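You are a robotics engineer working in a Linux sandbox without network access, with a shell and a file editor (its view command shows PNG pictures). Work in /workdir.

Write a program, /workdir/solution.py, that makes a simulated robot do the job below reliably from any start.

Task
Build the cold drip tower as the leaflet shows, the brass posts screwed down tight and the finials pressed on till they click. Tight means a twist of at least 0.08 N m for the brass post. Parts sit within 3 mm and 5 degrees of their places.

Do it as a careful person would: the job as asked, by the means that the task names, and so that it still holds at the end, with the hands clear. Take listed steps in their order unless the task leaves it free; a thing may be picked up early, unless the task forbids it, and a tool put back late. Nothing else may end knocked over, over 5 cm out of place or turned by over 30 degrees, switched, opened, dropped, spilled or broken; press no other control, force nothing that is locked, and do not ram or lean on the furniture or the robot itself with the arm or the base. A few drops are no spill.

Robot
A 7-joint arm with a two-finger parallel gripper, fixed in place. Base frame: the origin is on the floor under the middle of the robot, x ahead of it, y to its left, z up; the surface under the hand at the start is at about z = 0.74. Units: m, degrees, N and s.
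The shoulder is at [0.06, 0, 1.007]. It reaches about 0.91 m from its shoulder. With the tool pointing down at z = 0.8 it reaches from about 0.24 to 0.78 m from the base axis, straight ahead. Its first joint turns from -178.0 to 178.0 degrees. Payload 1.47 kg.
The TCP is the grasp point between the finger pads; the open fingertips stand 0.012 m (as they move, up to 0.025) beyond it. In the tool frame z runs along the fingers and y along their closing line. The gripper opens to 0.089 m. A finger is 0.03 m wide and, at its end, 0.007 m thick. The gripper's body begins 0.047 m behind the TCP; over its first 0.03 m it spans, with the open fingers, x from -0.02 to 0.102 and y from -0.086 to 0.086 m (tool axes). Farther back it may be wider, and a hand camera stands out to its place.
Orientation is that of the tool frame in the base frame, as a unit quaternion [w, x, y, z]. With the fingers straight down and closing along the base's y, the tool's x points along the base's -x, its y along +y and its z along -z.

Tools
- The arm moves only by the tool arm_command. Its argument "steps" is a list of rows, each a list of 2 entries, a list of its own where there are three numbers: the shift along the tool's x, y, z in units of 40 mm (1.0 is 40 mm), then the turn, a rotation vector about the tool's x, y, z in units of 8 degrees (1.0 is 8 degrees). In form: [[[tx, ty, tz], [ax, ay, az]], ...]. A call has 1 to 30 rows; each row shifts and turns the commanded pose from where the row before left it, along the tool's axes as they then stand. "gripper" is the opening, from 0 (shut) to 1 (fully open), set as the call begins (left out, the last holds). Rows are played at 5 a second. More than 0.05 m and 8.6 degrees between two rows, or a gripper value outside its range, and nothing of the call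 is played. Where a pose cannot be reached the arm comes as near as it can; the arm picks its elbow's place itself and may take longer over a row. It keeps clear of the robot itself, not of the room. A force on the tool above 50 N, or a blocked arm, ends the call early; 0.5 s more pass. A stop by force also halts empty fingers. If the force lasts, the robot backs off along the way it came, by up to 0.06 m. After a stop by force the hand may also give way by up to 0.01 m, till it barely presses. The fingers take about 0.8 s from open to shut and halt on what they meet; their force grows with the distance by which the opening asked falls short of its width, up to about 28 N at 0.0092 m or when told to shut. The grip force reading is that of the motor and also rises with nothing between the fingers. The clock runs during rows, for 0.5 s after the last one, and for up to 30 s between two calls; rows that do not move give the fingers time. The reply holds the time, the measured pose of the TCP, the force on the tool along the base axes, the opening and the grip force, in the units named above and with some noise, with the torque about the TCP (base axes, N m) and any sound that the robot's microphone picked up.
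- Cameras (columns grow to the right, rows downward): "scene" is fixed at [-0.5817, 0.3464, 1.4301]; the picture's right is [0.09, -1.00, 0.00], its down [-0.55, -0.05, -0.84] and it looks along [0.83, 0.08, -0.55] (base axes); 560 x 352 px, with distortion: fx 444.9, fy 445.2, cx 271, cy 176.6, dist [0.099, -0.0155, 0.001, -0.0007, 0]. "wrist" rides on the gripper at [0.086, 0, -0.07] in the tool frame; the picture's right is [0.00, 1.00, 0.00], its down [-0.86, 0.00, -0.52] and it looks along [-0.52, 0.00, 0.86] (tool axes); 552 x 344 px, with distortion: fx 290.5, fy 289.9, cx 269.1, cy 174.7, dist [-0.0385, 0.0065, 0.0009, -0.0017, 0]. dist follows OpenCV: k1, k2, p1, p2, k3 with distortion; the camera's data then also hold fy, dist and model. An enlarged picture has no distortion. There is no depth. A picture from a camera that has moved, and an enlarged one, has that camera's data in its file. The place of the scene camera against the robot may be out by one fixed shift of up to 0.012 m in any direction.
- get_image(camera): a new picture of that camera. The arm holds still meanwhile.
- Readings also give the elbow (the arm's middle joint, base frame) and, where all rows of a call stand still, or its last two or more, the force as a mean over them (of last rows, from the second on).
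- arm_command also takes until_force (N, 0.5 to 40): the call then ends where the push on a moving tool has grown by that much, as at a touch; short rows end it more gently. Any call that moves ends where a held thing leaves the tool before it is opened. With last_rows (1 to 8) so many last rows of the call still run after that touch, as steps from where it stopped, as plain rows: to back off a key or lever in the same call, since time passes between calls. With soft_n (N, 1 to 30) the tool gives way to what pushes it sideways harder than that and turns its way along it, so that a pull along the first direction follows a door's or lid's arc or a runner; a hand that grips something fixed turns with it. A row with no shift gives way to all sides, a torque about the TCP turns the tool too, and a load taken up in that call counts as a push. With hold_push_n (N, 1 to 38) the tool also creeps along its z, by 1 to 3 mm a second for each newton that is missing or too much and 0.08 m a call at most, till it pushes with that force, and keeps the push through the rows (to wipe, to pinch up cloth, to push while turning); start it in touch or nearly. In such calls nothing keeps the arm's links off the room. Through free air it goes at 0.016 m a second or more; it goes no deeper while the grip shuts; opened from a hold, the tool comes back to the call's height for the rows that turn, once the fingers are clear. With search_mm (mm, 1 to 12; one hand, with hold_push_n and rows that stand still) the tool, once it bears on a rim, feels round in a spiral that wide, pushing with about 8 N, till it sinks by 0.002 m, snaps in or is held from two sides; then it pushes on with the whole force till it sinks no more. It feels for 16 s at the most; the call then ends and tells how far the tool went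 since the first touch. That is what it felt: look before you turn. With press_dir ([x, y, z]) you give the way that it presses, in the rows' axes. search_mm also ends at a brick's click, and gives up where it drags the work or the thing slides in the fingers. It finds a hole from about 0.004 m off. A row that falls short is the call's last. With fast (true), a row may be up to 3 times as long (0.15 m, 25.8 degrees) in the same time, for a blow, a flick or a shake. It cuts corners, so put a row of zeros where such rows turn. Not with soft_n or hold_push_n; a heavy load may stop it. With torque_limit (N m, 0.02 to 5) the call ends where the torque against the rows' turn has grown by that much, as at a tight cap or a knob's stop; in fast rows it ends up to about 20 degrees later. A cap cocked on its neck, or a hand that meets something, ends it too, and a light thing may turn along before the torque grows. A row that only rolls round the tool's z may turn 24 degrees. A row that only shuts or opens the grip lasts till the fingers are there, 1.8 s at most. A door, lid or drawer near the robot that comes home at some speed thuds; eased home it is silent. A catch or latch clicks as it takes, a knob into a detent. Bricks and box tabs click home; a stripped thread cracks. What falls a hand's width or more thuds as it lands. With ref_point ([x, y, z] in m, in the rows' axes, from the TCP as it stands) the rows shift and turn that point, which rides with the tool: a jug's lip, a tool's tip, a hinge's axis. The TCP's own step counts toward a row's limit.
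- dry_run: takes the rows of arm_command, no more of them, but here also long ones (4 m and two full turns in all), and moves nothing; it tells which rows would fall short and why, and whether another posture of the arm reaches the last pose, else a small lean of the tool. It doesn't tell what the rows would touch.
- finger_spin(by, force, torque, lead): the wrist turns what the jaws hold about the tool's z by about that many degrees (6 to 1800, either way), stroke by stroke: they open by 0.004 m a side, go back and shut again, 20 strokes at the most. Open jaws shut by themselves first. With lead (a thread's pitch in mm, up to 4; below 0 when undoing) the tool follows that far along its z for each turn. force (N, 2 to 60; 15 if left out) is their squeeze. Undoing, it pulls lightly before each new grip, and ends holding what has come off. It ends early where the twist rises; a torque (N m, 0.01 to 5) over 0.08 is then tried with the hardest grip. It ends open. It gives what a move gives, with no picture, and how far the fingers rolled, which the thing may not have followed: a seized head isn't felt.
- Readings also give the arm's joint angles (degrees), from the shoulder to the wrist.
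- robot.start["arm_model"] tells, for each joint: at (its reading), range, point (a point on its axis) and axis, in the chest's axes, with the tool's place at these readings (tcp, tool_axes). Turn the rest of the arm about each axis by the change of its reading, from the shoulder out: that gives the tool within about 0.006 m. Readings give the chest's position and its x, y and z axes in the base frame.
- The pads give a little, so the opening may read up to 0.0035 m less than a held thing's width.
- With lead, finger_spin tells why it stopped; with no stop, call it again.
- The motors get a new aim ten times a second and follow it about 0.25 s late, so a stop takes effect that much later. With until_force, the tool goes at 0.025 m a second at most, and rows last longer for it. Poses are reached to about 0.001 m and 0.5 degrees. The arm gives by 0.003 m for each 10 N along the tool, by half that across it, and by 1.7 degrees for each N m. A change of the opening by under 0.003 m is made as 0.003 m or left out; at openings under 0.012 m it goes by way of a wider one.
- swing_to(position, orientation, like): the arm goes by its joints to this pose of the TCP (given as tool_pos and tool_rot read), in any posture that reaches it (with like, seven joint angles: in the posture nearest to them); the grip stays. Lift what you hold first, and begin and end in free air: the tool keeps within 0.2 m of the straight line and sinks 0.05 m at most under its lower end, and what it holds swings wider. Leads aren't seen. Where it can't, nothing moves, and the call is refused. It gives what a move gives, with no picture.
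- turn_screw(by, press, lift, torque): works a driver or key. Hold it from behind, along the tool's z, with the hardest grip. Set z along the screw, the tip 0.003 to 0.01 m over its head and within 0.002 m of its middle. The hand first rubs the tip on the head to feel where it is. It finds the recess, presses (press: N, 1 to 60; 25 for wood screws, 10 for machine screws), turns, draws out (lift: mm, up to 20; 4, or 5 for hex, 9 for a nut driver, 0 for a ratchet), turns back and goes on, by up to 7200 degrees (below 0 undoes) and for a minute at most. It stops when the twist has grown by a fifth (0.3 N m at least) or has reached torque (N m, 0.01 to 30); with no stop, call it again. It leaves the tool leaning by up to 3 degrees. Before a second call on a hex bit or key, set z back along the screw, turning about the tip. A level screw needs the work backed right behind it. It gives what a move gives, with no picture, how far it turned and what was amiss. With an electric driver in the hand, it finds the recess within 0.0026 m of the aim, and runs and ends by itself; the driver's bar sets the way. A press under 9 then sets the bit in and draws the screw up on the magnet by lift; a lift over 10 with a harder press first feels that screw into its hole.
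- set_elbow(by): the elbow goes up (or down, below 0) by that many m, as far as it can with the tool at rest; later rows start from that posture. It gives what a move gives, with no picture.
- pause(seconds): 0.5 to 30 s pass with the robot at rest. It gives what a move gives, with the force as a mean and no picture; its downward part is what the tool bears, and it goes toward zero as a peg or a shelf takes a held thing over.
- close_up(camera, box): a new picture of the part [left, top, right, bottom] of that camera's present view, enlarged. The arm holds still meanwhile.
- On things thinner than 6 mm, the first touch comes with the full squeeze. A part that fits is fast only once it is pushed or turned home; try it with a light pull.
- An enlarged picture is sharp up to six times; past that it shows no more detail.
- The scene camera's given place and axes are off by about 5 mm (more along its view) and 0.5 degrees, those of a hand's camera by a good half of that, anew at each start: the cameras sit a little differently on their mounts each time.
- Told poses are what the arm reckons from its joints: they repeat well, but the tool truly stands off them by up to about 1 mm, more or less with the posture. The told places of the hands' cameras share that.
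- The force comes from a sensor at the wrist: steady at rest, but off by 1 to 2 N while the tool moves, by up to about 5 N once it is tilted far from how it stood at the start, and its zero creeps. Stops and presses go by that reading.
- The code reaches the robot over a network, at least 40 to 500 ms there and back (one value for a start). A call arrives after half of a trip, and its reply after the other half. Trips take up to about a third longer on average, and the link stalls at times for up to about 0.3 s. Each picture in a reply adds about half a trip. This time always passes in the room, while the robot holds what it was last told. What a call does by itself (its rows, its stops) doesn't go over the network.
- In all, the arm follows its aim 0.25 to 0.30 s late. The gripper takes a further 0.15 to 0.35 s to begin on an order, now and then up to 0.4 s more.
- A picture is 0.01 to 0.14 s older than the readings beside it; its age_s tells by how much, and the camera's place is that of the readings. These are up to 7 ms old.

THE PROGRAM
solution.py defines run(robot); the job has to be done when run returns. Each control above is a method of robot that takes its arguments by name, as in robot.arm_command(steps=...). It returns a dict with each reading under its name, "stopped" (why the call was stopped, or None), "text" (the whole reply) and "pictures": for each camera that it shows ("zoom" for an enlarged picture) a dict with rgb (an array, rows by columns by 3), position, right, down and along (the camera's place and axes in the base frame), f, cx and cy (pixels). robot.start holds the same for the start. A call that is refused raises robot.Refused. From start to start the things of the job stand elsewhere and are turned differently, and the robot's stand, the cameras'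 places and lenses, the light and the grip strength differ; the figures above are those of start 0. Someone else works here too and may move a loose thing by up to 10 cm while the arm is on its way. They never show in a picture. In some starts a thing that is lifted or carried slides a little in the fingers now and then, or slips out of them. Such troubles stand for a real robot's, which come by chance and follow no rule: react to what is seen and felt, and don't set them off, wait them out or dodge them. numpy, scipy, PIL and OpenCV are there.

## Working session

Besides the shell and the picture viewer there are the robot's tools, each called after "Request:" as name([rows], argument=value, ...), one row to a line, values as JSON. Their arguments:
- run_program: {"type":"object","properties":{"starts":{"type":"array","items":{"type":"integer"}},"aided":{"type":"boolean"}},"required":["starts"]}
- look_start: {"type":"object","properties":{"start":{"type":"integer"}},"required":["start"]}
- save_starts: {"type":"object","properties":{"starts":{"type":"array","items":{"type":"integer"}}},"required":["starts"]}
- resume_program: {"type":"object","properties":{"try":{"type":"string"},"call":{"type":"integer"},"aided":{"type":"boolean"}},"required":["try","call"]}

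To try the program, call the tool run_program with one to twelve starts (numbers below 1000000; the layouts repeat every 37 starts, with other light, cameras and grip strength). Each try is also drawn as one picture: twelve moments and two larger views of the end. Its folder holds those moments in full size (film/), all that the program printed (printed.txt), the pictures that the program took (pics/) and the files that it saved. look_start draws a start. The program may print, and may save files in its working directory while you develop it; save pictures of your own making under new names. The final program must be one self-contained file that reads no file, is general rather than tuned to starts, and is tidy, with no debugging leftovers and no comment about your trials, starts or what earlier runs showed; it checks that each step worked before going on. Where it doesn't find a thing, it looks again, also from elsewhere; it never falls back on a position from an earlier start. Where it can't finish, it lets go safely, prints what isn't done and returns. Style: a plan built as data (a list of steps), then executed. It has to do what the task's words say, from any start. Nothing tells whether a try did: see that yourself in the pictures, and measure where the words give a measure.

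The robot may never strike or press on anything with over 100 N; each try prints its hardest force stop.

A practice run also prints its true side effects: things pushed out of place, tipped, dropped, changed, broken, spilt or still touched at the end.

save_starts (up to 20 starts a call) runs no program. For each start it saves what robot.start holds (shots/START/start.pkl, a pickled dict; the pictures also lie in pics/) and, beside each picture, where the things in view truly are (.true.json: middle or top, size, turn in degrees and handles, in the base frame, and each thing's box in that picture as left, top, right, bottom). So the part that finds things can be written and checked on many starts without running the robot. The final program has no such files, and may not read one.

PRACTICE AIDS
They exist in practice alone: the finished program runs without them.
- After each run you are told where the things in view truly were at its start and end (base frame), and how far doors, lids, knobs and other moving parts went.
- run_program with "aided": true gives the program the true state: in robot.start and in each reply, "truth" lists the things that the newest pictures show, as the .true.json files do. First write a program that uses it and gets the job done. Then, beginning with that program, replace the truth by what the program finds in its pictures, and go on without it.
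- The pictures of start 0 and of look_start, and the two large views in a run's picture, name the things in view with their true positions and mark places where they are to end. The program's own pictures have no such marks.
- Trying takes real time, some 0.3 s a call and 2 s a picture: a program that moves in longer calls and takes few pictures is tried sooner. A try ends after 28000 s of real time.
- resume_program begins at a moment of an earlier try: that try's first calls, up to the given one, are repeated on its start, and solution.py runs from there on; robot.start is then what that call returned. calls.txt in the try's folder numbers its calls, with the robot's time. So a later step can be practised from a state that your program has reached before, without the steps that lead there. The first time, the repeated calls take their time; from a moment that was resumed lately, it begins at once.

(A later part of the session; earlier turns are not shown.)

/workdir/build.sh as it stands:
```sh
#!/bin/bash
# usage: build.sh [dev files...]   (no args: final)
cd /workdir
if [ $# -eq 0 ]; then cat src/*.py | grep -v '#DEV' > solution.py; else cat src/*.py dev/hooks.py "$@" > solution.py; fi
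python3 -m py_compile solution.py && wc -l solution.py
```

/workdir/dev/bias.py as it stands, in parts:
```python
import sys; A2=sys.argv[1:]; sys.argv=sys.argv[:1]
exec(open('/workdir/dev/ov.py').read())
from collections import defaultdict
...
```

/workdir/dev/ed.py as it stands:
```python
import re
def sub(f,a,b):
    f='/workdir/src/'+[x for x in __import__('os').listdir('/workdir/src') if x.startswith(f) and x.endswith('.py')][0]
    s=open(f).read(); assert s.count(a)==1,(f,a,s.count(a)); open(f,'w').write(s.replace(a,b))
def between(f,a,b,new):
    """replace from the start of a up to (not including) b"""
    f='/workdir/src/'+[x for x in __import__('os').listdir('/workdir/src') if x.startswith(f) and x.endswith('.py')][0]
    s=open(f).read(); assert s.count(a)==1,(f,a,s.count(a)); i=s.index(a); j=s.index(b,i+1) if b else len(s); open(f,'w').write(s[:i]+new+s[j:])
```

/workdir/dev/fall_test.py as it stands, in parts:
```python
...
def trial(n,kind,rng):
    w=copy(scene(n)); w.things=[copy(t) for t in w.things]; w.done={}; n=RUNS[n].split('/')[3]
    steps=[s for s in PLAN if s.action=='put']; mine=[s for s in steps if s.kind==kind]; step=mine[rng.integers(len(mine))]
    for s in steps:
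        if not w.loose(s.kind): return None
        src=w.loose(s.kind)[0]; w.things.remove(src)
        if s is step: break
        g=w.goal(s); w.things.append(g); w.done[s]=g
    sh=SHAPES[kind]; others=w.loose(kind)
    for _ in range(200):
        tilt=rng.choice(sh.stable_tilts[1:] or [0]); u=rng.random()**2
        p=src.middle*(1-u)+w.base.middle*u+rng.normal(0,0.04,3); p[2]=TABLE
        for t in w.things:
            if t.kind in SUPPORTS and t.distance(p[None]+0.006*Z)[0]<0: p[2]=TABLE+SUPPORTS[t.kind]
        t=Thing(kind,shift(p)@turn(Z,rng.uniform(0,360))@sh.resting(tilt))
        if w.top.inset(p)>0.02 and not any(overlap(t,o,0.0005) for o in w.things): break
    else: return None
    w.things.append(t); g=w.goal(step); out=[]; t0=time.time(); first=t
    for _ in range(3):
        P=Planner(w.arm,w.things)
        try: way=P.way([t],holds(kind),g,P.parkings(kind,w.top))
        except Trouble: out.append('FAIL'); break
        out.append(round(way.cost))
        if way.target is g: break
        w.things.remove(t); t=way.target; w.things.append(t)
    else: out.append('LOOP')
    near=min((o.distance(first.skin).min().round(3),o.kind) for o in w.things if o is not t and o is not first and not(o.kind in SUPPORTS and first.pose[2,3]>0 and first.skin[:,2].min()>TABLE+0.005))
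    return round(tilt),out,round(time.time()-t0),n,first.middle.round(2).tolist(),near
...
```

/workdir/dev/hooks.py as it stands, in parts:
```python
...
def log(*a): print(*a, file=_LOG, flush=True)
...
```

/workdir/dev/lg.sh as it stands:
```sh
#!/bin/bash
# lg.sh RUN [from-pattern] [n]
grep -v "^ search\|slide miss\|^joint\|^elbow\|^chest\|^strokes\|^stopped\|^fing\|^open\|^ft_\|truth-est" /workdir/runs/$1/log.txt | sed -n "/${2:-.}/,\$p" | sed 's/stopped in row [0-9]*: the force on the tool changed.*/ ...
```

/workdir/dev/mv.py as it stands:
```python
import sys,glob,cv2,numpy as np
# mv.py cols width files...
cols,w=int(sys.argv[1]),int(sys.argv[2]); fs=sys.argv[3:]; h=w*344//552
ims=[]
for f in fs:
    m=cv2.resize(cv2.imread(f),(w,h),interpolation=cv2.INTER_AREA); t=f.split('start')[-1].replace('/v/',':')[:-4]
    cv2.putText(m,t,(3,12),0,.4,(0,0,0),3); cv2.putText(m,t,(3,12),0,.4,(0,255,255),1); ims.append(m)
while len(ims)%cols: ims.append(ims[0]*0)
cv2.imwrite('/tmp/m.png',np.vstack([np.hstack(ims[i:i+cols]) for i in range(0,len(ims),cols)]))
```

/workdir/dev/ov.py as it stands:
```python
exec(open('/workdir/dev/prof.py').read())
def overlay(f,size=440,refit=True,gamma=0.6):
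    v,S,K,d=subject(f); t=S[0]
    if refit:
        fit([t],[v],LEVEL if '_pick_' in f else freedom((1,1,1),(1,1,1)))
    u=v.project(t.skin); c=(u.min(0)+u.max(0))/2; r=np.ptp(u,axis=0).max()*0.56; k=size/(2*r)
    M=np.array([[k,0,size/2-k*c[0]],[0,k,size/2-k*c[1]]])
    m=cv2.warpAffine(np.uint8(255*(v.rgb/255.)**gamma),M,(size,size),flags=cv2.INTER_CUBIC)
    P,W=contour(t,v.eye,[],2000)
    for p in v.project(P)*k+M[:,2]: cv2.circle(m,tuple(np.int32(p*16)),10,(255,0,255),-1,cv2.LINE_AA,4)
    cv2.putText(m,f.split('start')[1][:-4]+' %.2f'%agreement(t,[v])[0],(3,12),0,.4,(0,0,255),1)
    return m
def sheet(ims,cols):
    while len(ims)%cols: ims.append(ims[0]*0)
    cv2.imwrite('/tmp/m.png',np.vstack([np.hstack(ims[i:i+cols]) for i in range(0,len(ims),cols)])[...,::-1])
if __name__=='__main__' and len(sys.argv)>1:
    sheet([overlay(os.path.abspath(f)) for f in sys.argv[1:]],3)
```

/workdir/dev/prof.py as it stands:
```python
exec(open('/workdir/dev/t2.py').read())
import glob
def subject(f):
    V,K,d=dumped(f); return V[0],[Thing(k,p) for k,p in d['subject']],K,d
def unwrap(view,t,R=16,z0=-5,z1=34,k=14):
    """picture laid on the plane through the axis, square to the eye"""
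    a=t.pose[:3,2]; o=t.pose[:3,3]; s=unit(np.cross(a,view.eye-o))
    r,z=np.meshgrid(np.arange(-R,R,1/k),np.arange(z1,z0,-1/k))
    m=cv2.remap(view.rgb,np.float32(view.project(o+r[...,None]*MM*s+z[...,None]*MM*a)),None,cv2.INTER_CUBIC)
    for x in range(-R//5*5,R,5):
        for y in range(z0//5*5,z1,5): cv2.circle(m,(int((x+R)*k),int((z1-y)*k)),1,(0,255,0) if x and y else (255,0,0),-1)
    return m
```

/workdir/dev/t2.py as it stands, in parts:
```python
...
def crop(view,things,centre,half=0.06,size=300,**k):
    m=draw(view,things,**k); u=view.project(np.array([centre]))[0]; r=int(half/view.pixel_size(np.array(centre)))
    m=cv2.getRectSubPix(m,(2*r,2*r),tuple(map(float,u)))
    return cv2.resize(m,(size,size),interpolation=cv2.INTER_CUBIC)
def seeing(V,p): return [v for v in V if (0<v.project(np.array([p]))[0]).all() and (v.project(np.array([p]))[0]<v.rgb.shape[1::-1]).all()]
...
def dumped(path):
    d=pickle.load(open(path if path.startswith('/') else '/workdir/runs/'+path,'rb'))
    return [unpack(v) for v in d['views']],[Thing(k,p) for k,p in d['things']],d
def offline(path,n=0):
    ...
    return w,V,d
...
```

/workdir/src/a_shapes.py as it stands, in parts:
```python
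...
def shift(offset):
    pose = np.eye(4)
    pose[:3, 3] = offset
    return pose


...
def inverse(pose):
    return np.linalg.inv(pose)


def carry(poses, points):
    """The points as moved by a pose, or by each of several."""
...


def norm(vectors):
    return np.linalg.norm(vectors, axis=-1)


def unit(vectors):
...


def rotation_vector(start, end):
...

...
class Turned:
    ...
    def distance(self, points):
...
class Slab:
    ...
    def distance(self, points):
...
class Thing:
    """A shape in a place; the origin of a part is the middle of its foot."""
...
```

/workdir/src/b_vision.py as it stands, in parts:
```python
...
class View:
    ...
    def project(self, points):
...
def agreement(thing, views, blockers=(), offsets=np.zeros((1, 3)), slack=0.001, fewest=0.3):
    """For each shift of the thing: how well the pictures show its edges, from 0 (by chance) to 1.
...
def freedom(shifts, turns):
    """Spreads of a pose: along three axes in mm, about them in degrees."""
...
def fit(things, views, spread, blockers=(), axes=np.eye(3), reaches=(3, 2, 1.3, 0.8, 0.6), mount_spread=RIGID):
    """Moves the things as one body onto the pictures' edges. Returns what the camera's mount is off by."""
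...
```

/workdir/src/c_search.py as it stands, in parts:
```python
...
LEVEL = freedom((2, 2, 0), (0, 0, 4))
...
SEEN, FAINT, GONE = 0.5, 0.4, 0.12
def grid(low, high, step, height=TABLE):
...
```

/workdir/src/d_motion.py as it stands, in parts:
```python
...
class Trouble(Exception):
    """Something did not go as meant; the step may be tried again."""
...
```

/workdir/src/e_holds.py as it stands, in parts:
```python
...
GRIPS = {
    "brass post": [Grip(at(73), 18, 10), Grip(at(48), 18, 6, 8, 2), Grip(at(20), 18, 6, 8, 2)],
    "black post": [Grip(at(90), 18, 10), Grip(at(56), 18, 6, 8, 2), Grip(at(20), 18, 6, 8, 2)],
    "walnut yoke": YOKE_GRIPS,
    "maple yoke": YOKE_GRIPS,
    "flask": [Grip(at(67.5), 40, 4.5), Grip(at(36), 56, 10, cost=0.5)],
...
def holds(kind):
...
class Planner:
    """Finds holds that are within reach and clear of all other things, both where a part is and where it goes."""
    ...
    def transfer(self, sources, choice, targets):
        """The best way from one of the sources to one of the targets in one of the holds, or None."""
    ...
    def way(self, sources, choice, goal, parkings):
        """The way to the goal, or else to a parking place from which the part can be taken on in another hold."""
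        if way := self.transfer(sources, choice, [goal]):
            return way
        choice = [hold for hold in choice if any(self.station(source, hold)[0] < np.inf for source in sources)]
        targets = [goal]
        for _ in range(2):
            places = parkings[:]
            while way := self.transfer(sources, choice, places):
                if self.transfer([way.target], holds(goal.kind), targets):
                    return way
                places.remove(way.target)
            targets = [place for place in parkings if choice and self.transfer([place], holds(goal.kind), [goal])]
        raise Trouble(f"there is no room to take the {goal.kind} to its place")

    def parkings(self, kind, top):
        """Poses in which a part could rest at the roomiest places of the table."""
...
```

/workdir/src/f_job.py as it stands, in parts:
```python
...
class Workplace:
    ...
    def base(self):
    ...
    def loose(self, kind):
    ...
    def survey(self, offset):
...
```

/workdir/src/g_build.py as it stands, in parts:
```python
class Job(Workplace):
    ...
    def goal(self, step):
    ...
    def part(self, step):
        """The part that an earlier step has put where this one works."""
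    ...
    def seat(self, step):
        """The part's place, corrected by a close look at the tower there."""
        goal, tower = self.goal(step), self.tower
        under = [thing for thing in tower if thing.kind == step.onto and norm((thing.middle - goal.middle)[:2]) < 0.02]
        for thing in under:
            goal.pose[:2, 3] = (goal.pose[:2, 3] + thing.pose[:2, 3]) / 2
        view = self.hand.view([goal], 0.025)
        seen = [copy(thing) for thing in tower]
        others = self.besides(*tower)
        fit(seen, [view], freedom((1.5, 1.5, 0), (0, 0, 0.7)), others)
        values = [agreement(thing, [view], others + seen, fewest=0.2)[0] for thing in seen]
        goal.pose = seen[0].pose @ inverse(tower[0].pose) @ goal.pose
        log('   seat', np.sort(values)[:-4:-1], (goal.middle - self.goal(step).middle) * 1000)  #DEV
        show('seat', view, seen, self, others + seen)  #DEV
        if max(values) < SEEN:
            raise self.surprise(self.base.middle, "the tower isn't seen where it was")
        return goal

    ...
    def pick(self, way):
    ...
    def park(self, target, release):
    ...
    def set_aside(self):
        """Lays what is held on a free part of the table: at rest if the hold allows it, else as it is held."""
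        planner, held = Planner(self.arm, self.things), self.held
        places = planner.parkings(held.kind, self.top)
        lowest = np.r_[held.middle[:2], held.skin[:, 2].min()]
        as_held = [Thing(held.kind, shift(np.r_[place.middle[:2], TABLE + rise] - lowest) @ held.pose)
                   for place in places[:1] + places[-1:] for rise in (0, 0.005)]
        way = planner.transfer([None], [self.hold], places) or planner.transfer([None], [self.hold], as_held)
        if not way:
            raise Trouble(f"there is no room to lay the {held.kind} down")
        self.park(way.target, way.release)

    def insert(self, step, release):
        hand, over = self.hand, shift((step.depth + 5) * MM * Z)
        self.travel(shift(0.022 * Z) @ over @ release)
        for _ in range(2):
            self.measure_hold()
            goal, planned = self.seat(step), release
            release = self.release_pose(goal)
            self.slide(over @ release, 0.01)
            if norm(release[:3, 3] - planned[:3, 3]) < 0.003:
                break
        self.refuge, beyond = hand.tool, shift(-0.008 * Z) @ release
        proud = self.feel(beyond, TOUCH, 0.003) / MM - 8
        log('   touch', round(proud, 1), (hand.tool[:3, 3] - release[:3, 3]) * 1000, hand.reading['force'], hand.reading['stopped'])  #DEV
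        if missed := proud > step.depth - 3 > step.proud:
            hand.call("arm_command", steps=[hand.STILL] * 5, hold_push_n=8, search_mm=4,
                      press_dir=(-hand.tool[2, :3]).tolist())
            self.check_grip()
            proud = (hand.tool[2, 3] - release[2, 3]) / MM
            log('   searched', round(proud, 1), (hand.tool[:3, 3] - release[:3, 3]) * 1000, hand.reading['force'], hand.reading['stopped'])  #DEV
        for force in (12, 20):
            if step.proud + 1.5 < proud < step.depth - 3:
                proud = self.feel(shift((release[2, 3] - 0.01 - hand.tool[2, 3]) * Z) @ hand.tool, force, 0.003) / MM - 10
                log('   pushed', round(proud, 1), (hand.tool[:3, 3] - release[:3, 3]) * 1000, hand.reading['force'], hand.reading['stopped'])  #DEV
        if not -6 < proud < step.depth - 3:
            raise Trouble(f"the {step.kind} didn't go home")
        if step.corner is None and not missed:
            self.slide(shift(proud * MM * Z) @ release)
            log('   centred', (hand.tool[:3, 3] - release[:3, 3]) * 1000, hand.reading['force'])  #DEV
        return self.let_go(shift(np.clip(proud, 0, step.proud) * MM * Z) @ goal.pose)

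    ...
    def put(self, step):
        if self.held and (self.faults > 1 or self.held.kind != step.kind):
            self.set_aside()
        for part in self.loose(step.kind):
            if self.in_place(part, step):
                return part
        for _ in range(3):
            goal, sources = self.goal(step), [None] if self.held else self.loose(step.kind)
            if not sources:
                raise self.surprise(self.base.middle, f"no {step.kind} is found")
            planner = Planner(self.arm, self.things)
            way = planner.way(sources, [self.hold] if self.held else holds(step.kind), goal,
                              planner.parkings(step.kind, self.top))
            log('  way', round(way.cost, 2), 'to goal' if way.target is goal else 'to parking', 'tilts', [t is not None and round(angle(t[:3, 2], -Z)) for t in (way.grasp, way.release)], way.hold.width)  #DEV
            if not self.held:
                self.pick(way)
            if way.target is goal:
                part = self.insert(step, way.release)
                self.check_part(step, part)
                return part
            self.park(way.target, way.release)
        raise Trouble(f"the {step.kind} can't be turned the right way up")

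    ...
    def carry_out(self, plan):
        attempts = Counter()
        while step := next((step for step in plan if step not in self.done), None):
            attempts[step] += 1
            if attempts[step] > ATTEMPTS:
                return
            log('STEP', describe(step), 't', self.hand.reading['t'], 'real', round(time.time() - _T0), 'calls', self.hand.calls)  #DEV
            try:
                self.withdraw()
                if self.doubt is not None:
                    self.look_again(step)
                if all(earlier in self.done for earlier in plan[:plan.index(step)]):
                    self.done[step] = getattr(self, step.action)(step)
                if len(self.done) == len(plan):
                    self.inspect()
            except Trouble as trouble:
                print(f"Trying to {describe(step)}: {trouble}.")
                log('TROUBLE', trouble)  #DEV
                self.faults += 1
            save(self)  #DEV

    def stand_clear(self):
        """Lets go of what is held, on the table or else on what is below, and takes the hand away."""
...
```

View /tmp/m.png

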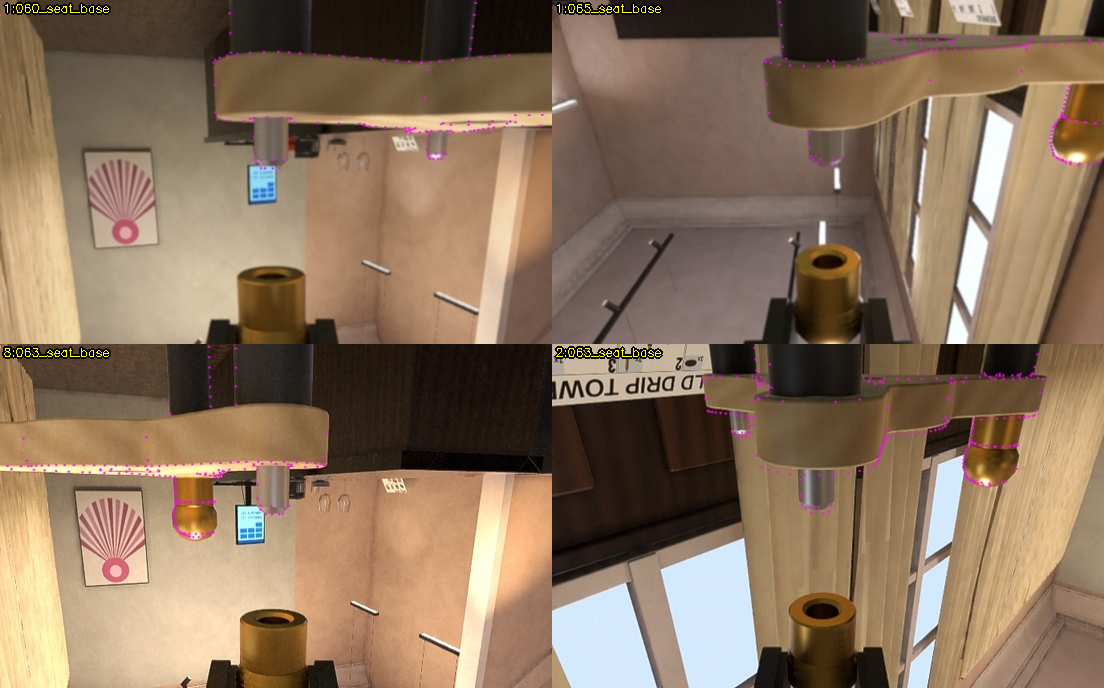

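```bash
cd /workdir && cat > /tmp/t1.py <<'EOF'
import sys; sys.argv=sys.argv[:1]
exec(open('/workdir/dev/ov.py').read())
R={}
for f in sorted(glob.glob('/workdir/runs/016_start[1248]/v/*_seat_base.pkl')):
    v,S,K,d=subject(f)
    tower=[[t for t in K if t.kind=='base'][0]]+[K[i] for i in dict.fromkeys(i for s,i in d['done'])]
    others=[t for t in K if t not in tower]+([Thing(*d['held'])] if d['held'] else [])
    kind=d['held'][0] if d['held'] else 'screw'
    a=unit(v.pose[:3,2]*(X+Y)); row=[]
    for sp in [((1.5,1.5,0),(0,0,.7)),((.5,.5,.35),(0,0,.3)),((.25,.25,.18),(0,0,.15)),((1.5,1.5,1),(0,0,.7))]:
        seen=[copy(t) for t in tower]; fit(seen,[v],freedom(*sp),others)
        val=max(agreement(t,[v],others+seen,fewest=0.2)[0] for t in seen)
        p=Thing(*d['held']).middle if d['held'] else tower[0].middle
        e=(carry(seen[0].pose@inverse(tower[0].pose),p[None])[0]-p)*1000
        row.append([val,e@a,e@np.cross(Z,a),e[2]])
    R.setdefault(kind,[]).append(row)
for k,r in R.items():
    r=np.array(r); print(k,len(r),' | '.join('min %.2f rms %.1f %.1f z %.1f+-%.1f'%(q[:,0].min(),*np.sqrt((q[:,1:3]**2).mean(0)),q[:,3].mean(),q[:,3].std()) for q in r.transpose(1,0,2)))
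EOF
python3 /tmp/t1.py
```

```text
brass post 12 min 0.91 rms 0.5 0.4 z -0.0+-0.0 | min 0.89 rms 0.4 0.4 z -0.1+-0.1 | min 0.89 rms 0.2 0.3 z -0.0+-0.1 | min 0.91 rms 0.4 0.4 z -0.1+-0.2
screw 12 min 0.92 rms 0.2 0.1 z 0.0+-0.0 | min 0.91 rms 0.2 0.1 z 0.0+-0.1 | min 0.91 rms 0.1 0.1 z 0.0+-0.0 | min 0.90 rms 0.4 0.1 z 0.2+-0.5
flask 4 min 0.92 rms 0.2 0.5 z 0.0+-0.0 | min 0.92 rms 0.2 0.5 z 0.0+-0.1 | min 0.91 rms 0.1 0.4 z 0.0+-0.0 | min 0.92 rms 0.4 0.5 z 0.1+-0.3
walnut yoke 4 min 0.93 rms 0.1 0.3 z -0.0+-0.0 | min 0.93 rms 0.1 0.3 z -0.1+-0.0 | min 0.93 rms 0.1 0.2 z -0.0+-0.0 | min 0.93 rms 0.1 0.3 z -0.2+-0.1
brew cylinder 4 min 0.80 rms 0.5 0.2 z -0.0+-0.0 | min 0.80 rms 0.4 0.2 z -0.2+-0.1 | min 0.78 rms 0.3 0.2 z -0.1+-0.1 | min 0.79 rms 0.4 0.2 z -0.2+-0.1
sieve 4 min 0.82 rms 0.8 0.1 z -0.0+-0.0 | min 0.86 rms 0.8 0.1 z -0.1+-0.1 | min 0.86 rms 0.6 0.1 z -0.1+-0.0 | min 0.83 rms 0.8 0.1 z -0.1+-0.2
spreader 4 min 0.73 rms 0.6 0.3 z -0.0+-0.0 | min 0.74 rms 0.6 0.3 z -0.0+-0.2 | min 0.74 rms 0.4 0.2 z -0.1+-0.0 | min 0.73 rms 0.8 0.3 z 0.1+-0.5
black post 12 min 0.91 rms 0.7 0.3 z -0.0+-0.0 | min 0.91 rms 0.6 0.3 z -0.0+-0.2 | min 0.91 rms 0.4 0.3 z -0.0+-0.1 | min 0.91 rms 0.7 0.3 z -0.0+-0.5
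maple yoke 4 min 0.84 rms 0.8 0.3 z -0.0+-0.0 | min 0.84 rms 0.6 0.2 z -0.1+-0.1 | min 0.84 rms 0.3 0.2 z 0.0+-0.1 | min 0.85 rms 0.7 0.3 z -0.2+-0.2
finial 13 min 0.51 rms 1.3 0.5 z 0.0+-0.0 | min 0.48 rms 0.4 0.4 z 0.0+-0.4 | min 0.50 rms 0.2 0.2 z 0.0+-0.3 | min 0.47 rms 0.8 0.5 z 0.1+-0.4
valve 4 min 0.81 rms 0.3 0.3 z 0.0+-0.0 | min 0.81 rms 0.3 0.3 z 0.2+-0.2 | min 0.81 rms 0.2 0.2 z 0.0+-0.1 | min 0.81 rms 0.5 0.3 z 0.8+-0.5
water cylinder 4 min 0.77 rms 0.5 0.3 z 0.0+-0.0 | min 0.78 rms 0.5 0.3 z 0.3+-0.1 | min 0.77 rms 0.3 0.2 z 0.0+-0.0 | min 0.78 rms 0.7 0.3 z 0.6+-0.2
lid 4 min 0.78 rms 0.3 0.2 z 0.0+-0.0 | min 0.77 rms 0.3 0.2 z 0.1+-0.1 | min 0.77 rms 0.2 0.2 z -0.0+-0.0 | min 0.77 rms 0.3 0.2 z 0.3+-0.2
```

```bash
cd /workdir && cat > /tmp/e1.py <<'EOF'
exec(open('/workdir/dev/ed.py').read())
sub('g','fit(seen, [view], freedom((1.5, 1.5, 0), (0, 0, 0.7)), others)','fit(seen, [view], freedom((0.6, 0.6, 0.4), (0, 0, 0.4)), others)')
sub('g','''        goal.pose = seen[0].pose @ inverse(tower[0].pose) @ goal.pose
''','''        goal.pose[:2] = (seen[0].pose @ inverse(tower[0].pose) @ goal.pose)[:2]
''')
sub('g','        if max(values) < SEEN:\n','        if max(values) < FAINT:\n')
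sub('e','''        """The way to the goal, or else to a parking place from which the part can be taken on in another hold."""''','''        """The way to the goal, or to a parking place from which the part can go on in another hold; or None."""''')
sub('e','''        raise Trouble(f"there is no room to take the {goal.kind} to its place")
''','''        return None
''')
sub('g','''            log('  way', round(way.cost''','''            if not way:
                self.make_room(step.kind)
                raise Trouble(f"there was no room to take the {step.kind} to its place")
            log('  way', round(way.cost''')
sub('g','''    def insert(self, step, release):''','''    def make_room(self, kind):
        """Lays aside what is held, or else the loose part that stands nearest to one of that kind."""
        if self.held:
            return self.set_aside()
        planner = Planner(self.arm, self.things)
        parts = [part for other in GRIPS for part in self.loose(other)]
        pairs = [(near.distance(part.skin).min(), near) for part, near in product(self.loose(kind), parts)
                 if near is not part]
        for gap, near in sorted(pairs, key=lambda pair: pair[0]):
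            if gap < 0.08 and (way := planner.transfer([near], holds(near.kind), planner.parkings(near.kind, self.top))):
                self.pick(way)
                return self.park(way.target, way.release)

    def insert(self, step, release):''')
sub('g','''                self.faults += 1
''','''                self.faults += 1
                if self.faults > 1 and self.doubt is None:
                    self.doubt = self.base.middle
''')
EOF
python3 /tmp/e1.py; ./build.sh dev/none.py
```

```text
1828 solution.py
```

Request:
run_program(starts=[12,13,14,15,16,17], aided=true)

```text
start 12: the program ran to its end; ended at 1493 s after 577 calls; force stops 0; side effects: none; picture: runs/017_start12/film.png
truly, at the start (base frame, m): black post middle [0.304, 0.606, 0.816], turned -46.0 degrees; black post middle [0.353, 0.555, 0.816], turned -46.0 degrees; black post middle [0.401, 0.504, 0.816], turned -46.0 degrees; walnut yoke middle [0.644, 0.229, 0.746], turned 169.0 degrees; maple yoke middle [0.783, 0.086, 0.746], turned 166.0 degrees; amber flask middle [0.359, 0.161, 0.776], turned -27.0 degrees; brew cylinder middle [0.666, -0.09, 0.774], turned 74.0 degrees; steel sieve middle [0.605, -0.006, 0.761], turned 50.0 degrees; china spreader middle [0.448, 0.012, 0.748], turned 50.0 degrees; drip valve middle [0.548, 0.375, 0.764], turned -91.0 degrees; water cylinder middle [0.167, 0.395, 0.774], turned -49.0 degrees; walnut lid middle [0.047, 0.544, 0.754], turned -79.0 degrees; brass post middle [0.257, 0.561, 0.807], turned -46.0 degrees; brass finial middle [0.062, 0.357, 0.75], turned -145.0 degrees; brass post middle [0.305, 0.51, 0.807], turned -46.0 degrees; brass finial middle [0.12, 0.58, 0.75], turned 5.0 degrees
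truly, at the end (base frame, m): black post middle [0.364, 0.313, 0.928], turned -68.0 degrees; black post middle [0.441, 0.237, 0.928], turned -71.0 degrees; black post middle [0.469, 0.341, 0.928], turned -72.0 degrees; walnut yoke middle [0.43, 0.282, 0.858], turned -165.0 degrees; maple yoke middle [0.429, 0.282, 0.975], turned -165.0 degrees; amber flask middle [0.425, 0.297, 0.8], turned -10.0 degrees; brew cylinder middle [0.425, 0.296, 0.884], turned 119.0 degrees; steel sieve middle [0.425, 0.297, 0.906], turned 87.0 degrees; china spreader middle [0.424, 0.296, 0.928], turned 84.0 degrees; drip valve middle [0.425, 0.297, 0.976], turned 170.0 degrees; water cylinder middle [0.425, 0.297, 1.024], turned -87.0 degrees; walnut lid middle [0.425, 0.297, 1.066], turned -135.0 degrees; brass post middle [0.365, 0.313, 0.82], turned -66.0 degrees; brass finial middle [0.469, 0.341, 0.996], turned 120.0 degrees; brass post middle [0.468, 0.341, 0.82], turned -64.0 degrees; brass finial middle [0.364, 0.313, 0.996], turned 129.0 degrees
The tower is built.

start 13: the program ran to its end; ended at 1345 s after 622 calls; force stops 0; side effects: none; picture: runs/017_start13/film.png
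truly, at the start (base frame, m): black post middle [0.114, 0.692, 0.816], turned -8.0 degrees; black post middle [0.183, 0.682, 0.816], turned -8.0 degrees; black post middle [0.252, 0.673, 0.816], turned -8.0 degrees; walnut yoke middle [0.531, 0.228, 0.746], turned 47.0 degrees; maple yoke middle [0.784, 0.242, 0.746], turned 43.0 degrees; amber flask middle [0.243, 0.279, 0.776], turned -103.0 degrees; brew cylinder middle [0.548, -0.027, 0.774], turned 27.0 degrees; steel sieve middle [0.632, -0.109, 0.761], turned -29.0 degrees; china spreader middle [0.422, 0.173, 0.748], turned 136.0 degrees; drip valve middle [0.055, 0.401, 0.764], turned -120.0 degrees; water cylinder middle [0.258, 0.432, 0.774], turned -38.0 degrees; walnut lid middle [-0.016, 0.523, 0.754], turned 44.0 degrees; brass post middle [0.105, 0.627, 0.807], turned -8.0 degrees; brass finial middle [0.374, 0.562, 0.75], turned -129.0 degrees; brass post middle [0.174, 0.618, 0.807], turned -8.0 degrees; brass finial middle [0.065, 0.51, 0.75], turned 49.0 degrees
truly, at the end (base frame, m): black post middle [0.405, 0.273, 0.928], turned -172.0 degrees; black post middle [0.432, 0.376, 0.928], turned -101.0 degrees; black post middle [0.329, 0.349, 0.928], turned 87.0 degrees; walnut yoke middle [0.4, 0.344, 0.858], turned -45.0 degrees; maple yoke middle [0.4, 0.344, 0.975], turned -45.0 degrees; amber flask middle [0.388, 0.332, 0.8], turned -125.0 degrees; brew cylinder middle [0.389, 0.333, 0.884], turned 72.0 degrees; steel sieve middle [0.388, 0.333, 0.906], turned 28.0 degrees; china spreader middle [0.388, 0.333, 0.928], turned 151.0 degrees; drip valve middle [0.389, 0.333, 0.976], turned -146.0 degrees; water cylinder middle [0.389, 0.333, 1.024], turned -56.0 degrees; walnut lid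 middle [0.389, 0.333, 1.066], turned -13.0 degrees; brass post middle [0.405, 0.272, 0.82], turned -56.0 degrees; brass finial middle [0.329, 0.349, 0.996], turned 110.0 degrees; brass post middle [0.433, 0.376, 0.82], turned -35.0 degrees; brass finial middle [0.405, 0.273, 0.996], turned 130.0 degrees
Trying to put the finial at corner 1: the tower isn't seen where it was.
Trying to put the finial at corner 1: the tower isn't seen where it was.
The tower is built.

start 14: the program ran to its end; ended at 1441 s after 614 calls; force stops 0; side effects: none; picture: runs/017_start14/film.png
truly, at the start (base frame, m): black post middle [0.627, 0.356, 0.816], turned -91.0 degrees; black post middle [0.626, 0.286, 0.816], turned -91.0 degrees; black post middle [0.625, 0.216, 0.816], turned -91.0 degrees; walnut yoke middle [0.563, -0.24, 0.746], turned -101.0 degrees; maple yoke middle [0.486, -0.499, 0.746], turned 168.0 degrees; amber flask middle [0.282, -0.206, 0.776], turned -141.0 degrees; brew cylinder middle [0.356, -0.321, 0.774], turned 3.0 degrees; steel sieve middle [0.399, -0.248, 0.761], turned -179.0 degrees; china spreader middle [0.325, -0.034, 0.748], turned -7.0 degrees; drip valve middle [0.459, 0.1, 0.764], turned -166.0 degrees; water cylinder middle [0.358, 0.26, 0.774], turned -135.0 degrees; walnut lid middle [0.317, 0.399, 0.754], turned -52.0 degrees; brass post middle [0.562, 0.357, 0.807], turned -91.0 degrees; brass finial middle [0.504, 0.204, 0.762], turned -112.0 degrees; brass post middle [0.561, 0.287, 0.807], turned -91.0 degrees; brass finial middle [0.576, 0.039, 0.75], turned 68.0 degrees
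truly, at the end (base frame, m): black post middle [0.429, -0.093, 0.928], turned -35.0 degrees; black post middle [0.43, 0.014, 0.928], turned -119.0 degrees; black post middle [0.523, -0.04, 0.928], turned -122.0 degrees; walnut yoke middle [0.476, -0.04, 0.858], turned -90.0 degrees; maple yoke middle [0.453, -0.053, 0.975], turned 150.0 degrees; amber flask middle [0.459, -0.04, 0.8], turned -101.0 degrees; brew cylinder middle [0.46, -0.04, 0.884], turned 46.0 degrees; steel sieve middle [0.46, -0.04, 0.906], turned -157.0 degrees; china spreader middle [0.46, -0.04, 0.928], turned 44.0 degrees; drip valve middle [0.461, -0.04, 0.976], turned 149.0 degrees; water cylinder middle [0.461, -0.04, 1.024], turned 179.0 degrees; walnut lid middle [0.461, -0.04, 1.066], turned -123.0 degrees; brass post middle [0.43, 0.014, 0.82], turned -116.0 degrees; brass finial middle [0.429, -0.093, 0.996], turned -109.0 degrees; brass post middle [0.523, -0.04, 0.82], turned -125.0 degrees; brass finial middle [0.523, -0.04, 0.996], turned 45.0 degrees
Trying to put the flask: the fingers didn't close on the flask as meant.
The tower is built.

start 15: the program ran to its end; ended at 1449 s after 575 calls; force stops 0; side effects: none; picture: runs/017_start15/film.png
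truly, at the start (base frame, m): black post middle [0.307, 0.63, 0.816], turned -48.0 degrees; black post middle [0.355, 0.579, 0.816], turned -48.0 degrees; black post middle [0.402, 0.527, 0.816], turned -48.0 degrees; walnut yoke middle [0.689, 0.143, 0.746], turned -98.0 degrees; maple yoke middle [0.813, -0.051, 0.746], turned 45.0 degrees; amber flask middle [0.653, -0.03, 0.776], turned -162.0 degrees; steel sieve middle [0.719, -0.125, 0.761], turned 42.0 degrees; china spreader middle [0.486, 0.0, 0.748], turned 133.0 degrees; drip valve middle [0.304, 0.188, 0.764], turned 131.0 degrees; walnut lid middle [0.133, 0.454, 0.754], turned -40.0 degrees; brass post middle [0.259, 0.586, 0.807], turned -48.0 degrees; brass finial middle [0.218, 0.199, 0.75], turned -99.0 degrees; brass post middle [0.307, 0.535, 0.807], turned -48.0 degrees; brass finial middle [0.179, 0.642, 0.75], turned -119.0 degrees; brass post middle [0.354, 0.483, 0.807], turned -48.0 degrees; brass finial middle [0.103, 0.529, 0.75], turned -123.0 degrees
truly, at the end (base frame, m): black post middle [0.475, 0.202, 0.928], turned 170.0 degrees; black post middle [0.4, 0.278, 0.928], turned -79.0 degrees; black post middle [0.503, 0.305, 0.928], turned -73.0 degrees; walnut yoke middle [0.464, 0.246, 0.858], turned -165.0 degrees; maple yoke middle [0.464, 0.247, 0.975], turned -165.0 degrees; amber flask middle [0.46, 0.261, 0.8], turned -116.0 degrees; brew cylinder middle [0.46, 0.261, 0.884], turned -24.0 degrees; steel sieve middle [0.46, 0.262, 0.906], turned 89.0 degrees; china spreader middle [0.46, 0.261, 0.928], turned 168.0 degrees; drip valve middle [0.459, 0.261, 0.976], turned -159.0 degrees; water cylinder middle [0.46, 0.262, 1.024], turned 92.0 degrees; walnut lid middle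 [0.46, 0.262, 1.066], turned -82.0 degrees; brass post middle [0.4, 0.278, 0.82], turned -76.0 degrees; brass finial middle [0.475, 0.202, 0.996], turned -21.0 degrees; brass post middle [0.476, 0.202, 0.82], turned -78.0 degrees; brass finial middle [0.503, 0.306, 0.996], turned 140.0 degrees
The tower is built.

start 16: the program ran to its end; ended at 1347 s after 657 calls; force stops 0; side effects: none; picture: runs/017_start16/film.png
truly, at the start (base frame, m): black post middle [0.58, 0.373, 0.816], turned -92.0 degrees; black post middle [0.578, 0.303, 0.816], turned -92.0 degrees; black post middle [0.576, 0.233, 0.816], turned -92.0 degrees; walnut yoke middle [0.541, -0.196, 0.746], turned 175.0 degrees; maple yoke middle [0.601, -0.441, 0.746], turned -77.0 degrees; amber flask middle [0.32, -0.04, 0.776], turned 166.0 degrees; brew cylinder middle [0.409, -0.32, 0.774], turned -71.0 degrees; steel sieve middle [0.315, -0.416, 0.761], turned 72.0 degrees; china spreader middle [0.303, -0.177, 0.748], turned 121.0 degrees; drip valve middle [0.628, 0.127, 0.764], turned 129.0 degrees; water cylinder middle [0.314, 0.075, 0.774], turned -168.0 degrees; walnut lid middle [0.309, 0.334, 0.754], turned 160.0 degrees; brass post middle [0.515, 0.375, 0.807], turned -92.0 degrees; brass finial middle [0.621, 0.292, 0.75], turned 40.0 degrees; brass post middle [0.513, 0.305, 0.807], turned -92.0 degrees; brass finial middle [0.443, 0.467, 0.75], turned 90.0 degrees
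truly, at the end (base frame, m): black post middle [0.429, -0.044, 0.928], turned -139.0 degrees; black post middle [0.429, 0.064, 0.928], turned -113.0 degrees; black post middle [0.523, 0.011, 0.928], turned -121.0 degrees; walnut yoke middle [0.453, -0.004, 0.858], turned 150.0 degrees; maple yoke middle [0.476, 0.01, 0.975], turned -90.0 degrees; amber flask middle [0.46, 0.01, 0.8], turned -167.0 degrees; brew cylinder middle [0.461, 0.01, 0.884], turned -32.0 degrees; steel sieve middle [0.461, 0.009, 0.906], turned 131.0 degrees; china spreader middle [0.46, 0.01, 0.928], turned 162.0 degrees; drip valve middle [0.628, 0.127, 0.764], turned 129.0 degrees; water cylinder middle [0.314, 0.075, 0.774], turned -168.0 degrees; walnut lid middle [0.309, 0.334, 0.754], turned 160.0 degrees; brass post middle [0.429, 0.064, 0.82], turned -111.0 degrees; brass finial middle [0.621, 0.292, 0.75], turned 40.0 degrees; brass post middle [0.429, -0.044, 0.82], turned -131.0 degrees; brass finial middle [0.429, 0.064, 0.996], turned 95.0 degrees
Trying to put the finial at corner 3: there was no room to take the finial to its place.
Trying to put the finial at corner 3: there was no room to take the finial to its place.
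Trying to put the finial at corner 3: there was no room to take the finial to its place.
Trying to put the finial at corner 3: there was no room to take the finial to its place.
Trying to put the finial at corner 3: there was no room to take the finial to its place.
Trying to put the finial at corner 3: there was no room to take the finial to its place.
Trying to put the finial at corner 3: there was no room to take the finial to its place.
Trying to put the finial at corner 3: there was no room to take the finial to its place.
Trying to put the finial at corner 3: there was no room to take the finial to its place.
Trying to put the finial at corner 3: there was no room to take the finial to its place.
Not done: put the finial at corner 3; press the finial at corner 3; put the valve; put the water cylinder; put the lid.

start 17: the program ran to its end; ended at 1679 s after 684 calls; force stops 0; side effects: none; picture: runs/017_start17/film.png
truly, at the start (base frame, m): black post middle [0.275, 0.582, 0.816], turned -38.0 degrees; black post middle [0.33, 0.539, 0.816], turned -38.0 degrees; black post middle [0.385, 0.496, 0.816], turned -38.0 degrees; walnut yoke middle [0.679, 0.204, 0.746], turned -115.0 degrees; maple yoke middle [0.828, 0.069, 0.746], turned 31.0 degrees; amber flask middle [0.611, -0.004, 0.776], turned -173.0 degrees; brew cylinder middle [0.423, 0.074, 0.774], turned -79.0 degrees; steel sieve middle [0.606, -0.12, 0.761], turned 140.0 degrees; china spreader middle [0.45, -0.014, 0.748], turned -57.0 degrees; drip valve middle [0.314, 0.177, 0.764], turned 140.0 degrees; water cylinder middle [0.121, 0.365, 0.774], turned 67.0 degrees; walnut lid middle [0.103, 0.562, 0.754], turned -108.0 degrees; brass post middle [0.235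, 0.531, 0.807], turned -38.0 degrees; brass finial middle [0.372, 0.61, 0.75], turned -58.0 degrees; brass post middle [0.29, 0.488, 0.807], turned -38.0 degrees; brass finial middle [0.277, 0.22, 0.75], turned -167.0 degrees
truly, at the end (base frame, m): black post middle [0.477, 0.202, 0.928], turned -79.0 degrees; black post middle [0.504, 0.306, 0.928], turned 26.0 degrees; black post middle [0.4, 0.277, 0.928], turned -60.0 degrees; walnut yoke middle [0.471, 0.273, 0.858], turned -45.0 degrees; maple yoke middle [0.445, 0.266, 0.975], turned 75.0 degrees; amber flask middle [0.46, 0.261, 0.8], turned -127.0 degrees; brew cylinder middle [0.461, 0.262, 0.884], turned -55.0 degrees; steel sieve middle [0.46, 0.261, 0.906], turned -175.0 degrees; china spreader middle [0.459, 0.261, 0.928], turned -21.0 degrees; drip valve middle [0.46, 0.261, 0.976], turned 82.0 degrees; water cylinder middle [0.46, 0.262, 1.024], turned 80.0 degrees; walnut lid middle [0.46, 0.262, 1.066], turned -161.0 degrees; brass post middle [0.4, 0.278, 0.82], turned -66.0 degrees; brass finial middle [0.4, 0.277, 0.996], turned -49.0 degrees; brass post middle [0.504, 0.306, 0.82], turned -59.0 degrees; brass finial middle [0.477, 0.202, 0.996], turned -60.0 degrees
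Trying to put the black post at corner 1: the black post slipped out of the fingers.
Trying to put the valve: the valve slipped out of the fingers.
Trying to put the lid: the lid slipped out of the fingers.
The tower is built.
```

```bash
cd /workdir && cat > /tmp/t1.py <<'EOF'
import sys; sys.argv=sys.argv[:1]
exec(open('/workdir/dev/ov.py').read())
w,V,d=offline('017_start16/survey.pkl',0)
ims=[]
for t in w.loose('finial'):
    print(t.middle,t.pose[:3,2],sorted((o.distance(t.skin).min().round(4),o.kind) for o in w.things if o is not t)[:2])
    S=sorted(seeing(V,t.middle),key=lambda v:norm(v.project(t.middle)-v.centre))
    ims+=[crop(v,[t,w.loose('rack')[0]],t.middle,0.07,330) for v in S[:2]]
sheet(ims,3)
EOF
python3 /tmp/t1.py; dev/lg.sh 017_start13 "STEP put the finial at corner 1" 32
```

```text
[0.4427 0.4675 0.7507] [-0.9484 -0.2962  0.1129] [(np.float64(0.0464), 'rack'), (np.float64(0.0957), 'brass post')]
[0.3706 0.3574 0.7501] [0.6319 0.7677 0.1059] [(np.float64(0.021), 'lid'), (np.float64(0.0393), 'rack')]
[0.6205 0.2927 0.7502] [ 0.3313 -0.9414  0.0629] [(np.float64(-0.0026), 'rack'), (np.float64(0.0216), 'black post')]
STEP put the finial at corner 1 t 899.2 real 986 calls 390
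 way 6.32 to goal tilts [12, 75] 0.021
 confirm finial 0.71 [-0.08 -0.71 -0.38]
 gripped 0.0204 0.021 [0.8, 0.1, 0.2]
 carry 5 33.66
 in hand 0.62 [-0.06 0.04 -0.13] [-0. -0.4 0. ]
 seat [0.31 0.25 0. ] [-0.09 -0.08 0. ]
TROUBLE the tower isn't seen where it was
STEP put the finial at corner 1 t 939.2 real 1019 calls 407
 carry 3 19.52
 carry 3 16.28
 carry 3 16.32
 tower 0.82 [-0.28 0.12 -0. ] [ 0. 0. -0.17]
 confirm leaflet 0.75 [ 1.27 -1.45 -0. ]
 confirm cup 0.91 [-0.73 0.32 0. ]
 confirm lid 0.87 [-1.17 1.2 0. ]
 confirm water cylinder 0.7 [-0.42 0.24 0. ]
 confirm valve 0.77 [-0.7 0.04 0. ]
 confirm finial 0.77 [-0.74 1.03 -0.83]
 built brass post [0.84]
 built brass post [0.76]
 built brass post [0.76]
 built black post [0.72]
 built black post [0.69]
 built black post [0.72]
 way 5.63 to goal tilts [False, 75] 0.021
 carry 3 36.08
 in hand 0.61 [-0.14 -0.03 0. ] [-0. -0.3 0.1]
 seat [0.32 0.19 0. ] [-0.1 -0.04 0. ]
TROUBLE the tower isn't seen where it was
STEP put the finial at corner 1 t 971.4 real 1060 calls 435
 carry 3 19.23
```

View /tmp/m.png

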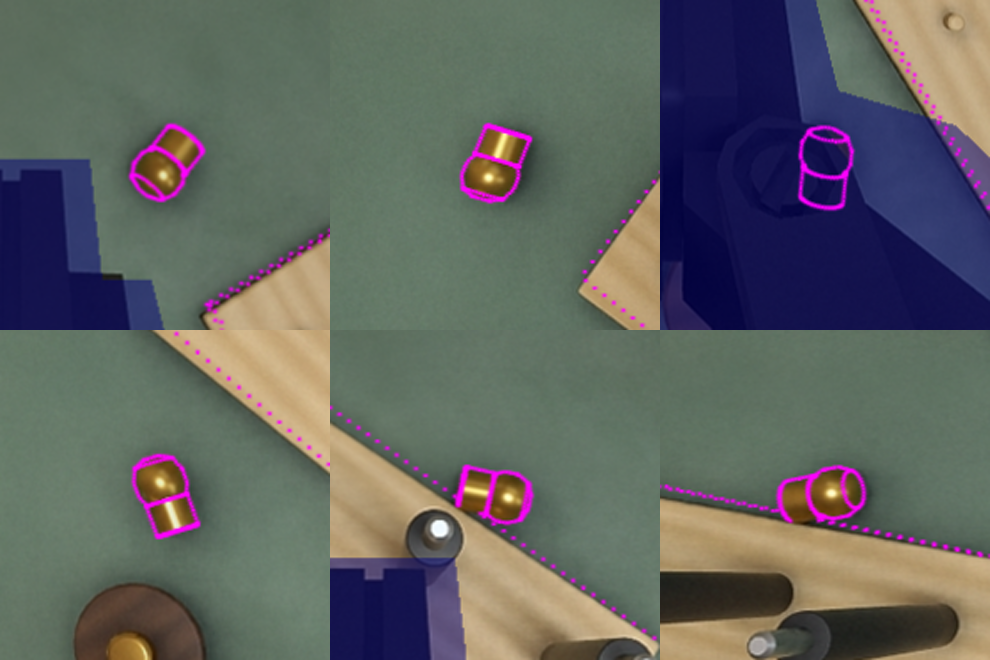

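```bash
cd /workdir && cat > /tmp/t1.py <<'EOF'
import sys; sys.argv=sys.argv[:1]
exec(open('/workdir/dev/ov.py').read())
for f in sorted(glob.glob('/workdir/runs/01[67]_start*/survey.pkl')):
    V,K,d=dumped(f)
    r=[t for t in K if t.kind=='rack'][0]; O=[t for t in K if t is not r]
    posts=np.mean([t.middle for t in K if t.kind=='brass post'],0)
    out=[f[14:26],agreement(r,V,O)[0].round(2),((posts-r.middle)[:2]*1000).round(1)]
    t=copy(r); fit([t],V,freedom((4,4,0),(0,0,4)),O,reaches=(6,5,4,3,2,1.3,.8)); out+=['|',agreement(t,V,O)[0].round(2),((t.middle-r.middle)[:2]*1000).round(1),rotation_vector(r.pose,t.pose)[2].round(1)]
    t=copy(r); off=grid([-.006]*2,[.006]*2,.001,0); t.pose=shift(off[agreement(t,V,O,off,0.001).argmax()])@t.pose; fit([t],V,LEVEL,O); out+=['|',agreement(t,V,O)[0].round(2),((t.middle-r.middle)[:2]*1000).round(1),rotation_vector(r.pose,t.pose)[2].round(1)]
    print(*out,flush=True)
EOF
python3 /tmp/t1.py; grep "confirm rack" runs/017_start16/log.txt | head -3; python3 dev/mv.py 2 552 $(ls runs/017_start13/v/*seat_base.jpg | tail -8 | head -4)
```

```text
016_start1/s 0.94 [ 0.3 -0.3] | 0.94 [0. 0.] -0.0 | 0.94 [0.  0.1] 0.0
016_start10/ 0.92 [-1.1  0.4] | 0.92 [-0.4 -0.4] 0.2 | 0.92 [-0.3  0.1] -0.0
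016_start2/s 0.96 [-0.4 -0. ] | 0.96 [-0. -0.] 0.0 | 0.96 [-0.1  0. ] 0.1
016_start4/s 0.94 [-0.1 -0.3] | 0.94 [ 0. -0.] 0.0 | 0.94 [ 0. -0.] 0.0
016_start8/s 0.94 [0.2 0. ] | 0.95 [0.2 0.1] -0.2 | 0.94 [ 0.1 -0. ] -0.1
016_start9/s 0.94 [ 0.2 -0. ] | 0.94 [-0.  0.] 0.0 | 0.94 [0. 0.] 0.0
017_start12/ 0.94 [0.  0.3] | 0.94 [-0. -0.] -0.0 | 0.94 [ 0. -0.] -0.0
017_start13/ 0.75 [ 0.4 -5. ] | 0.82 [-0.5 -2. ] -0.3 | 0.88 [-0.5 -4.1] -0.7
017_start14/ 0.87 [-2.8  0.9] | 0.95 [-2.7  0.6] 1.8 | 0.95 [-2.7  0.7] 1.4
017_start15/ 0.92 [ 0.3 -0.5] | 0.92 [ 0.2 -0.2] -0.0 | 0.92 [ 0.1 -0.1] 0.0
017_start16/ 0.83 [-3.   0.8] | 0.95 [-2.9  1. ] 1.5 | 0.96 [-2.8  0.9] 1.1
017_start17/ 0.94 [-0.1  0. ] | 0.94 [ 0. -0.] 0.2 | 0.94 [-0.2 -0.2] -0.0
```

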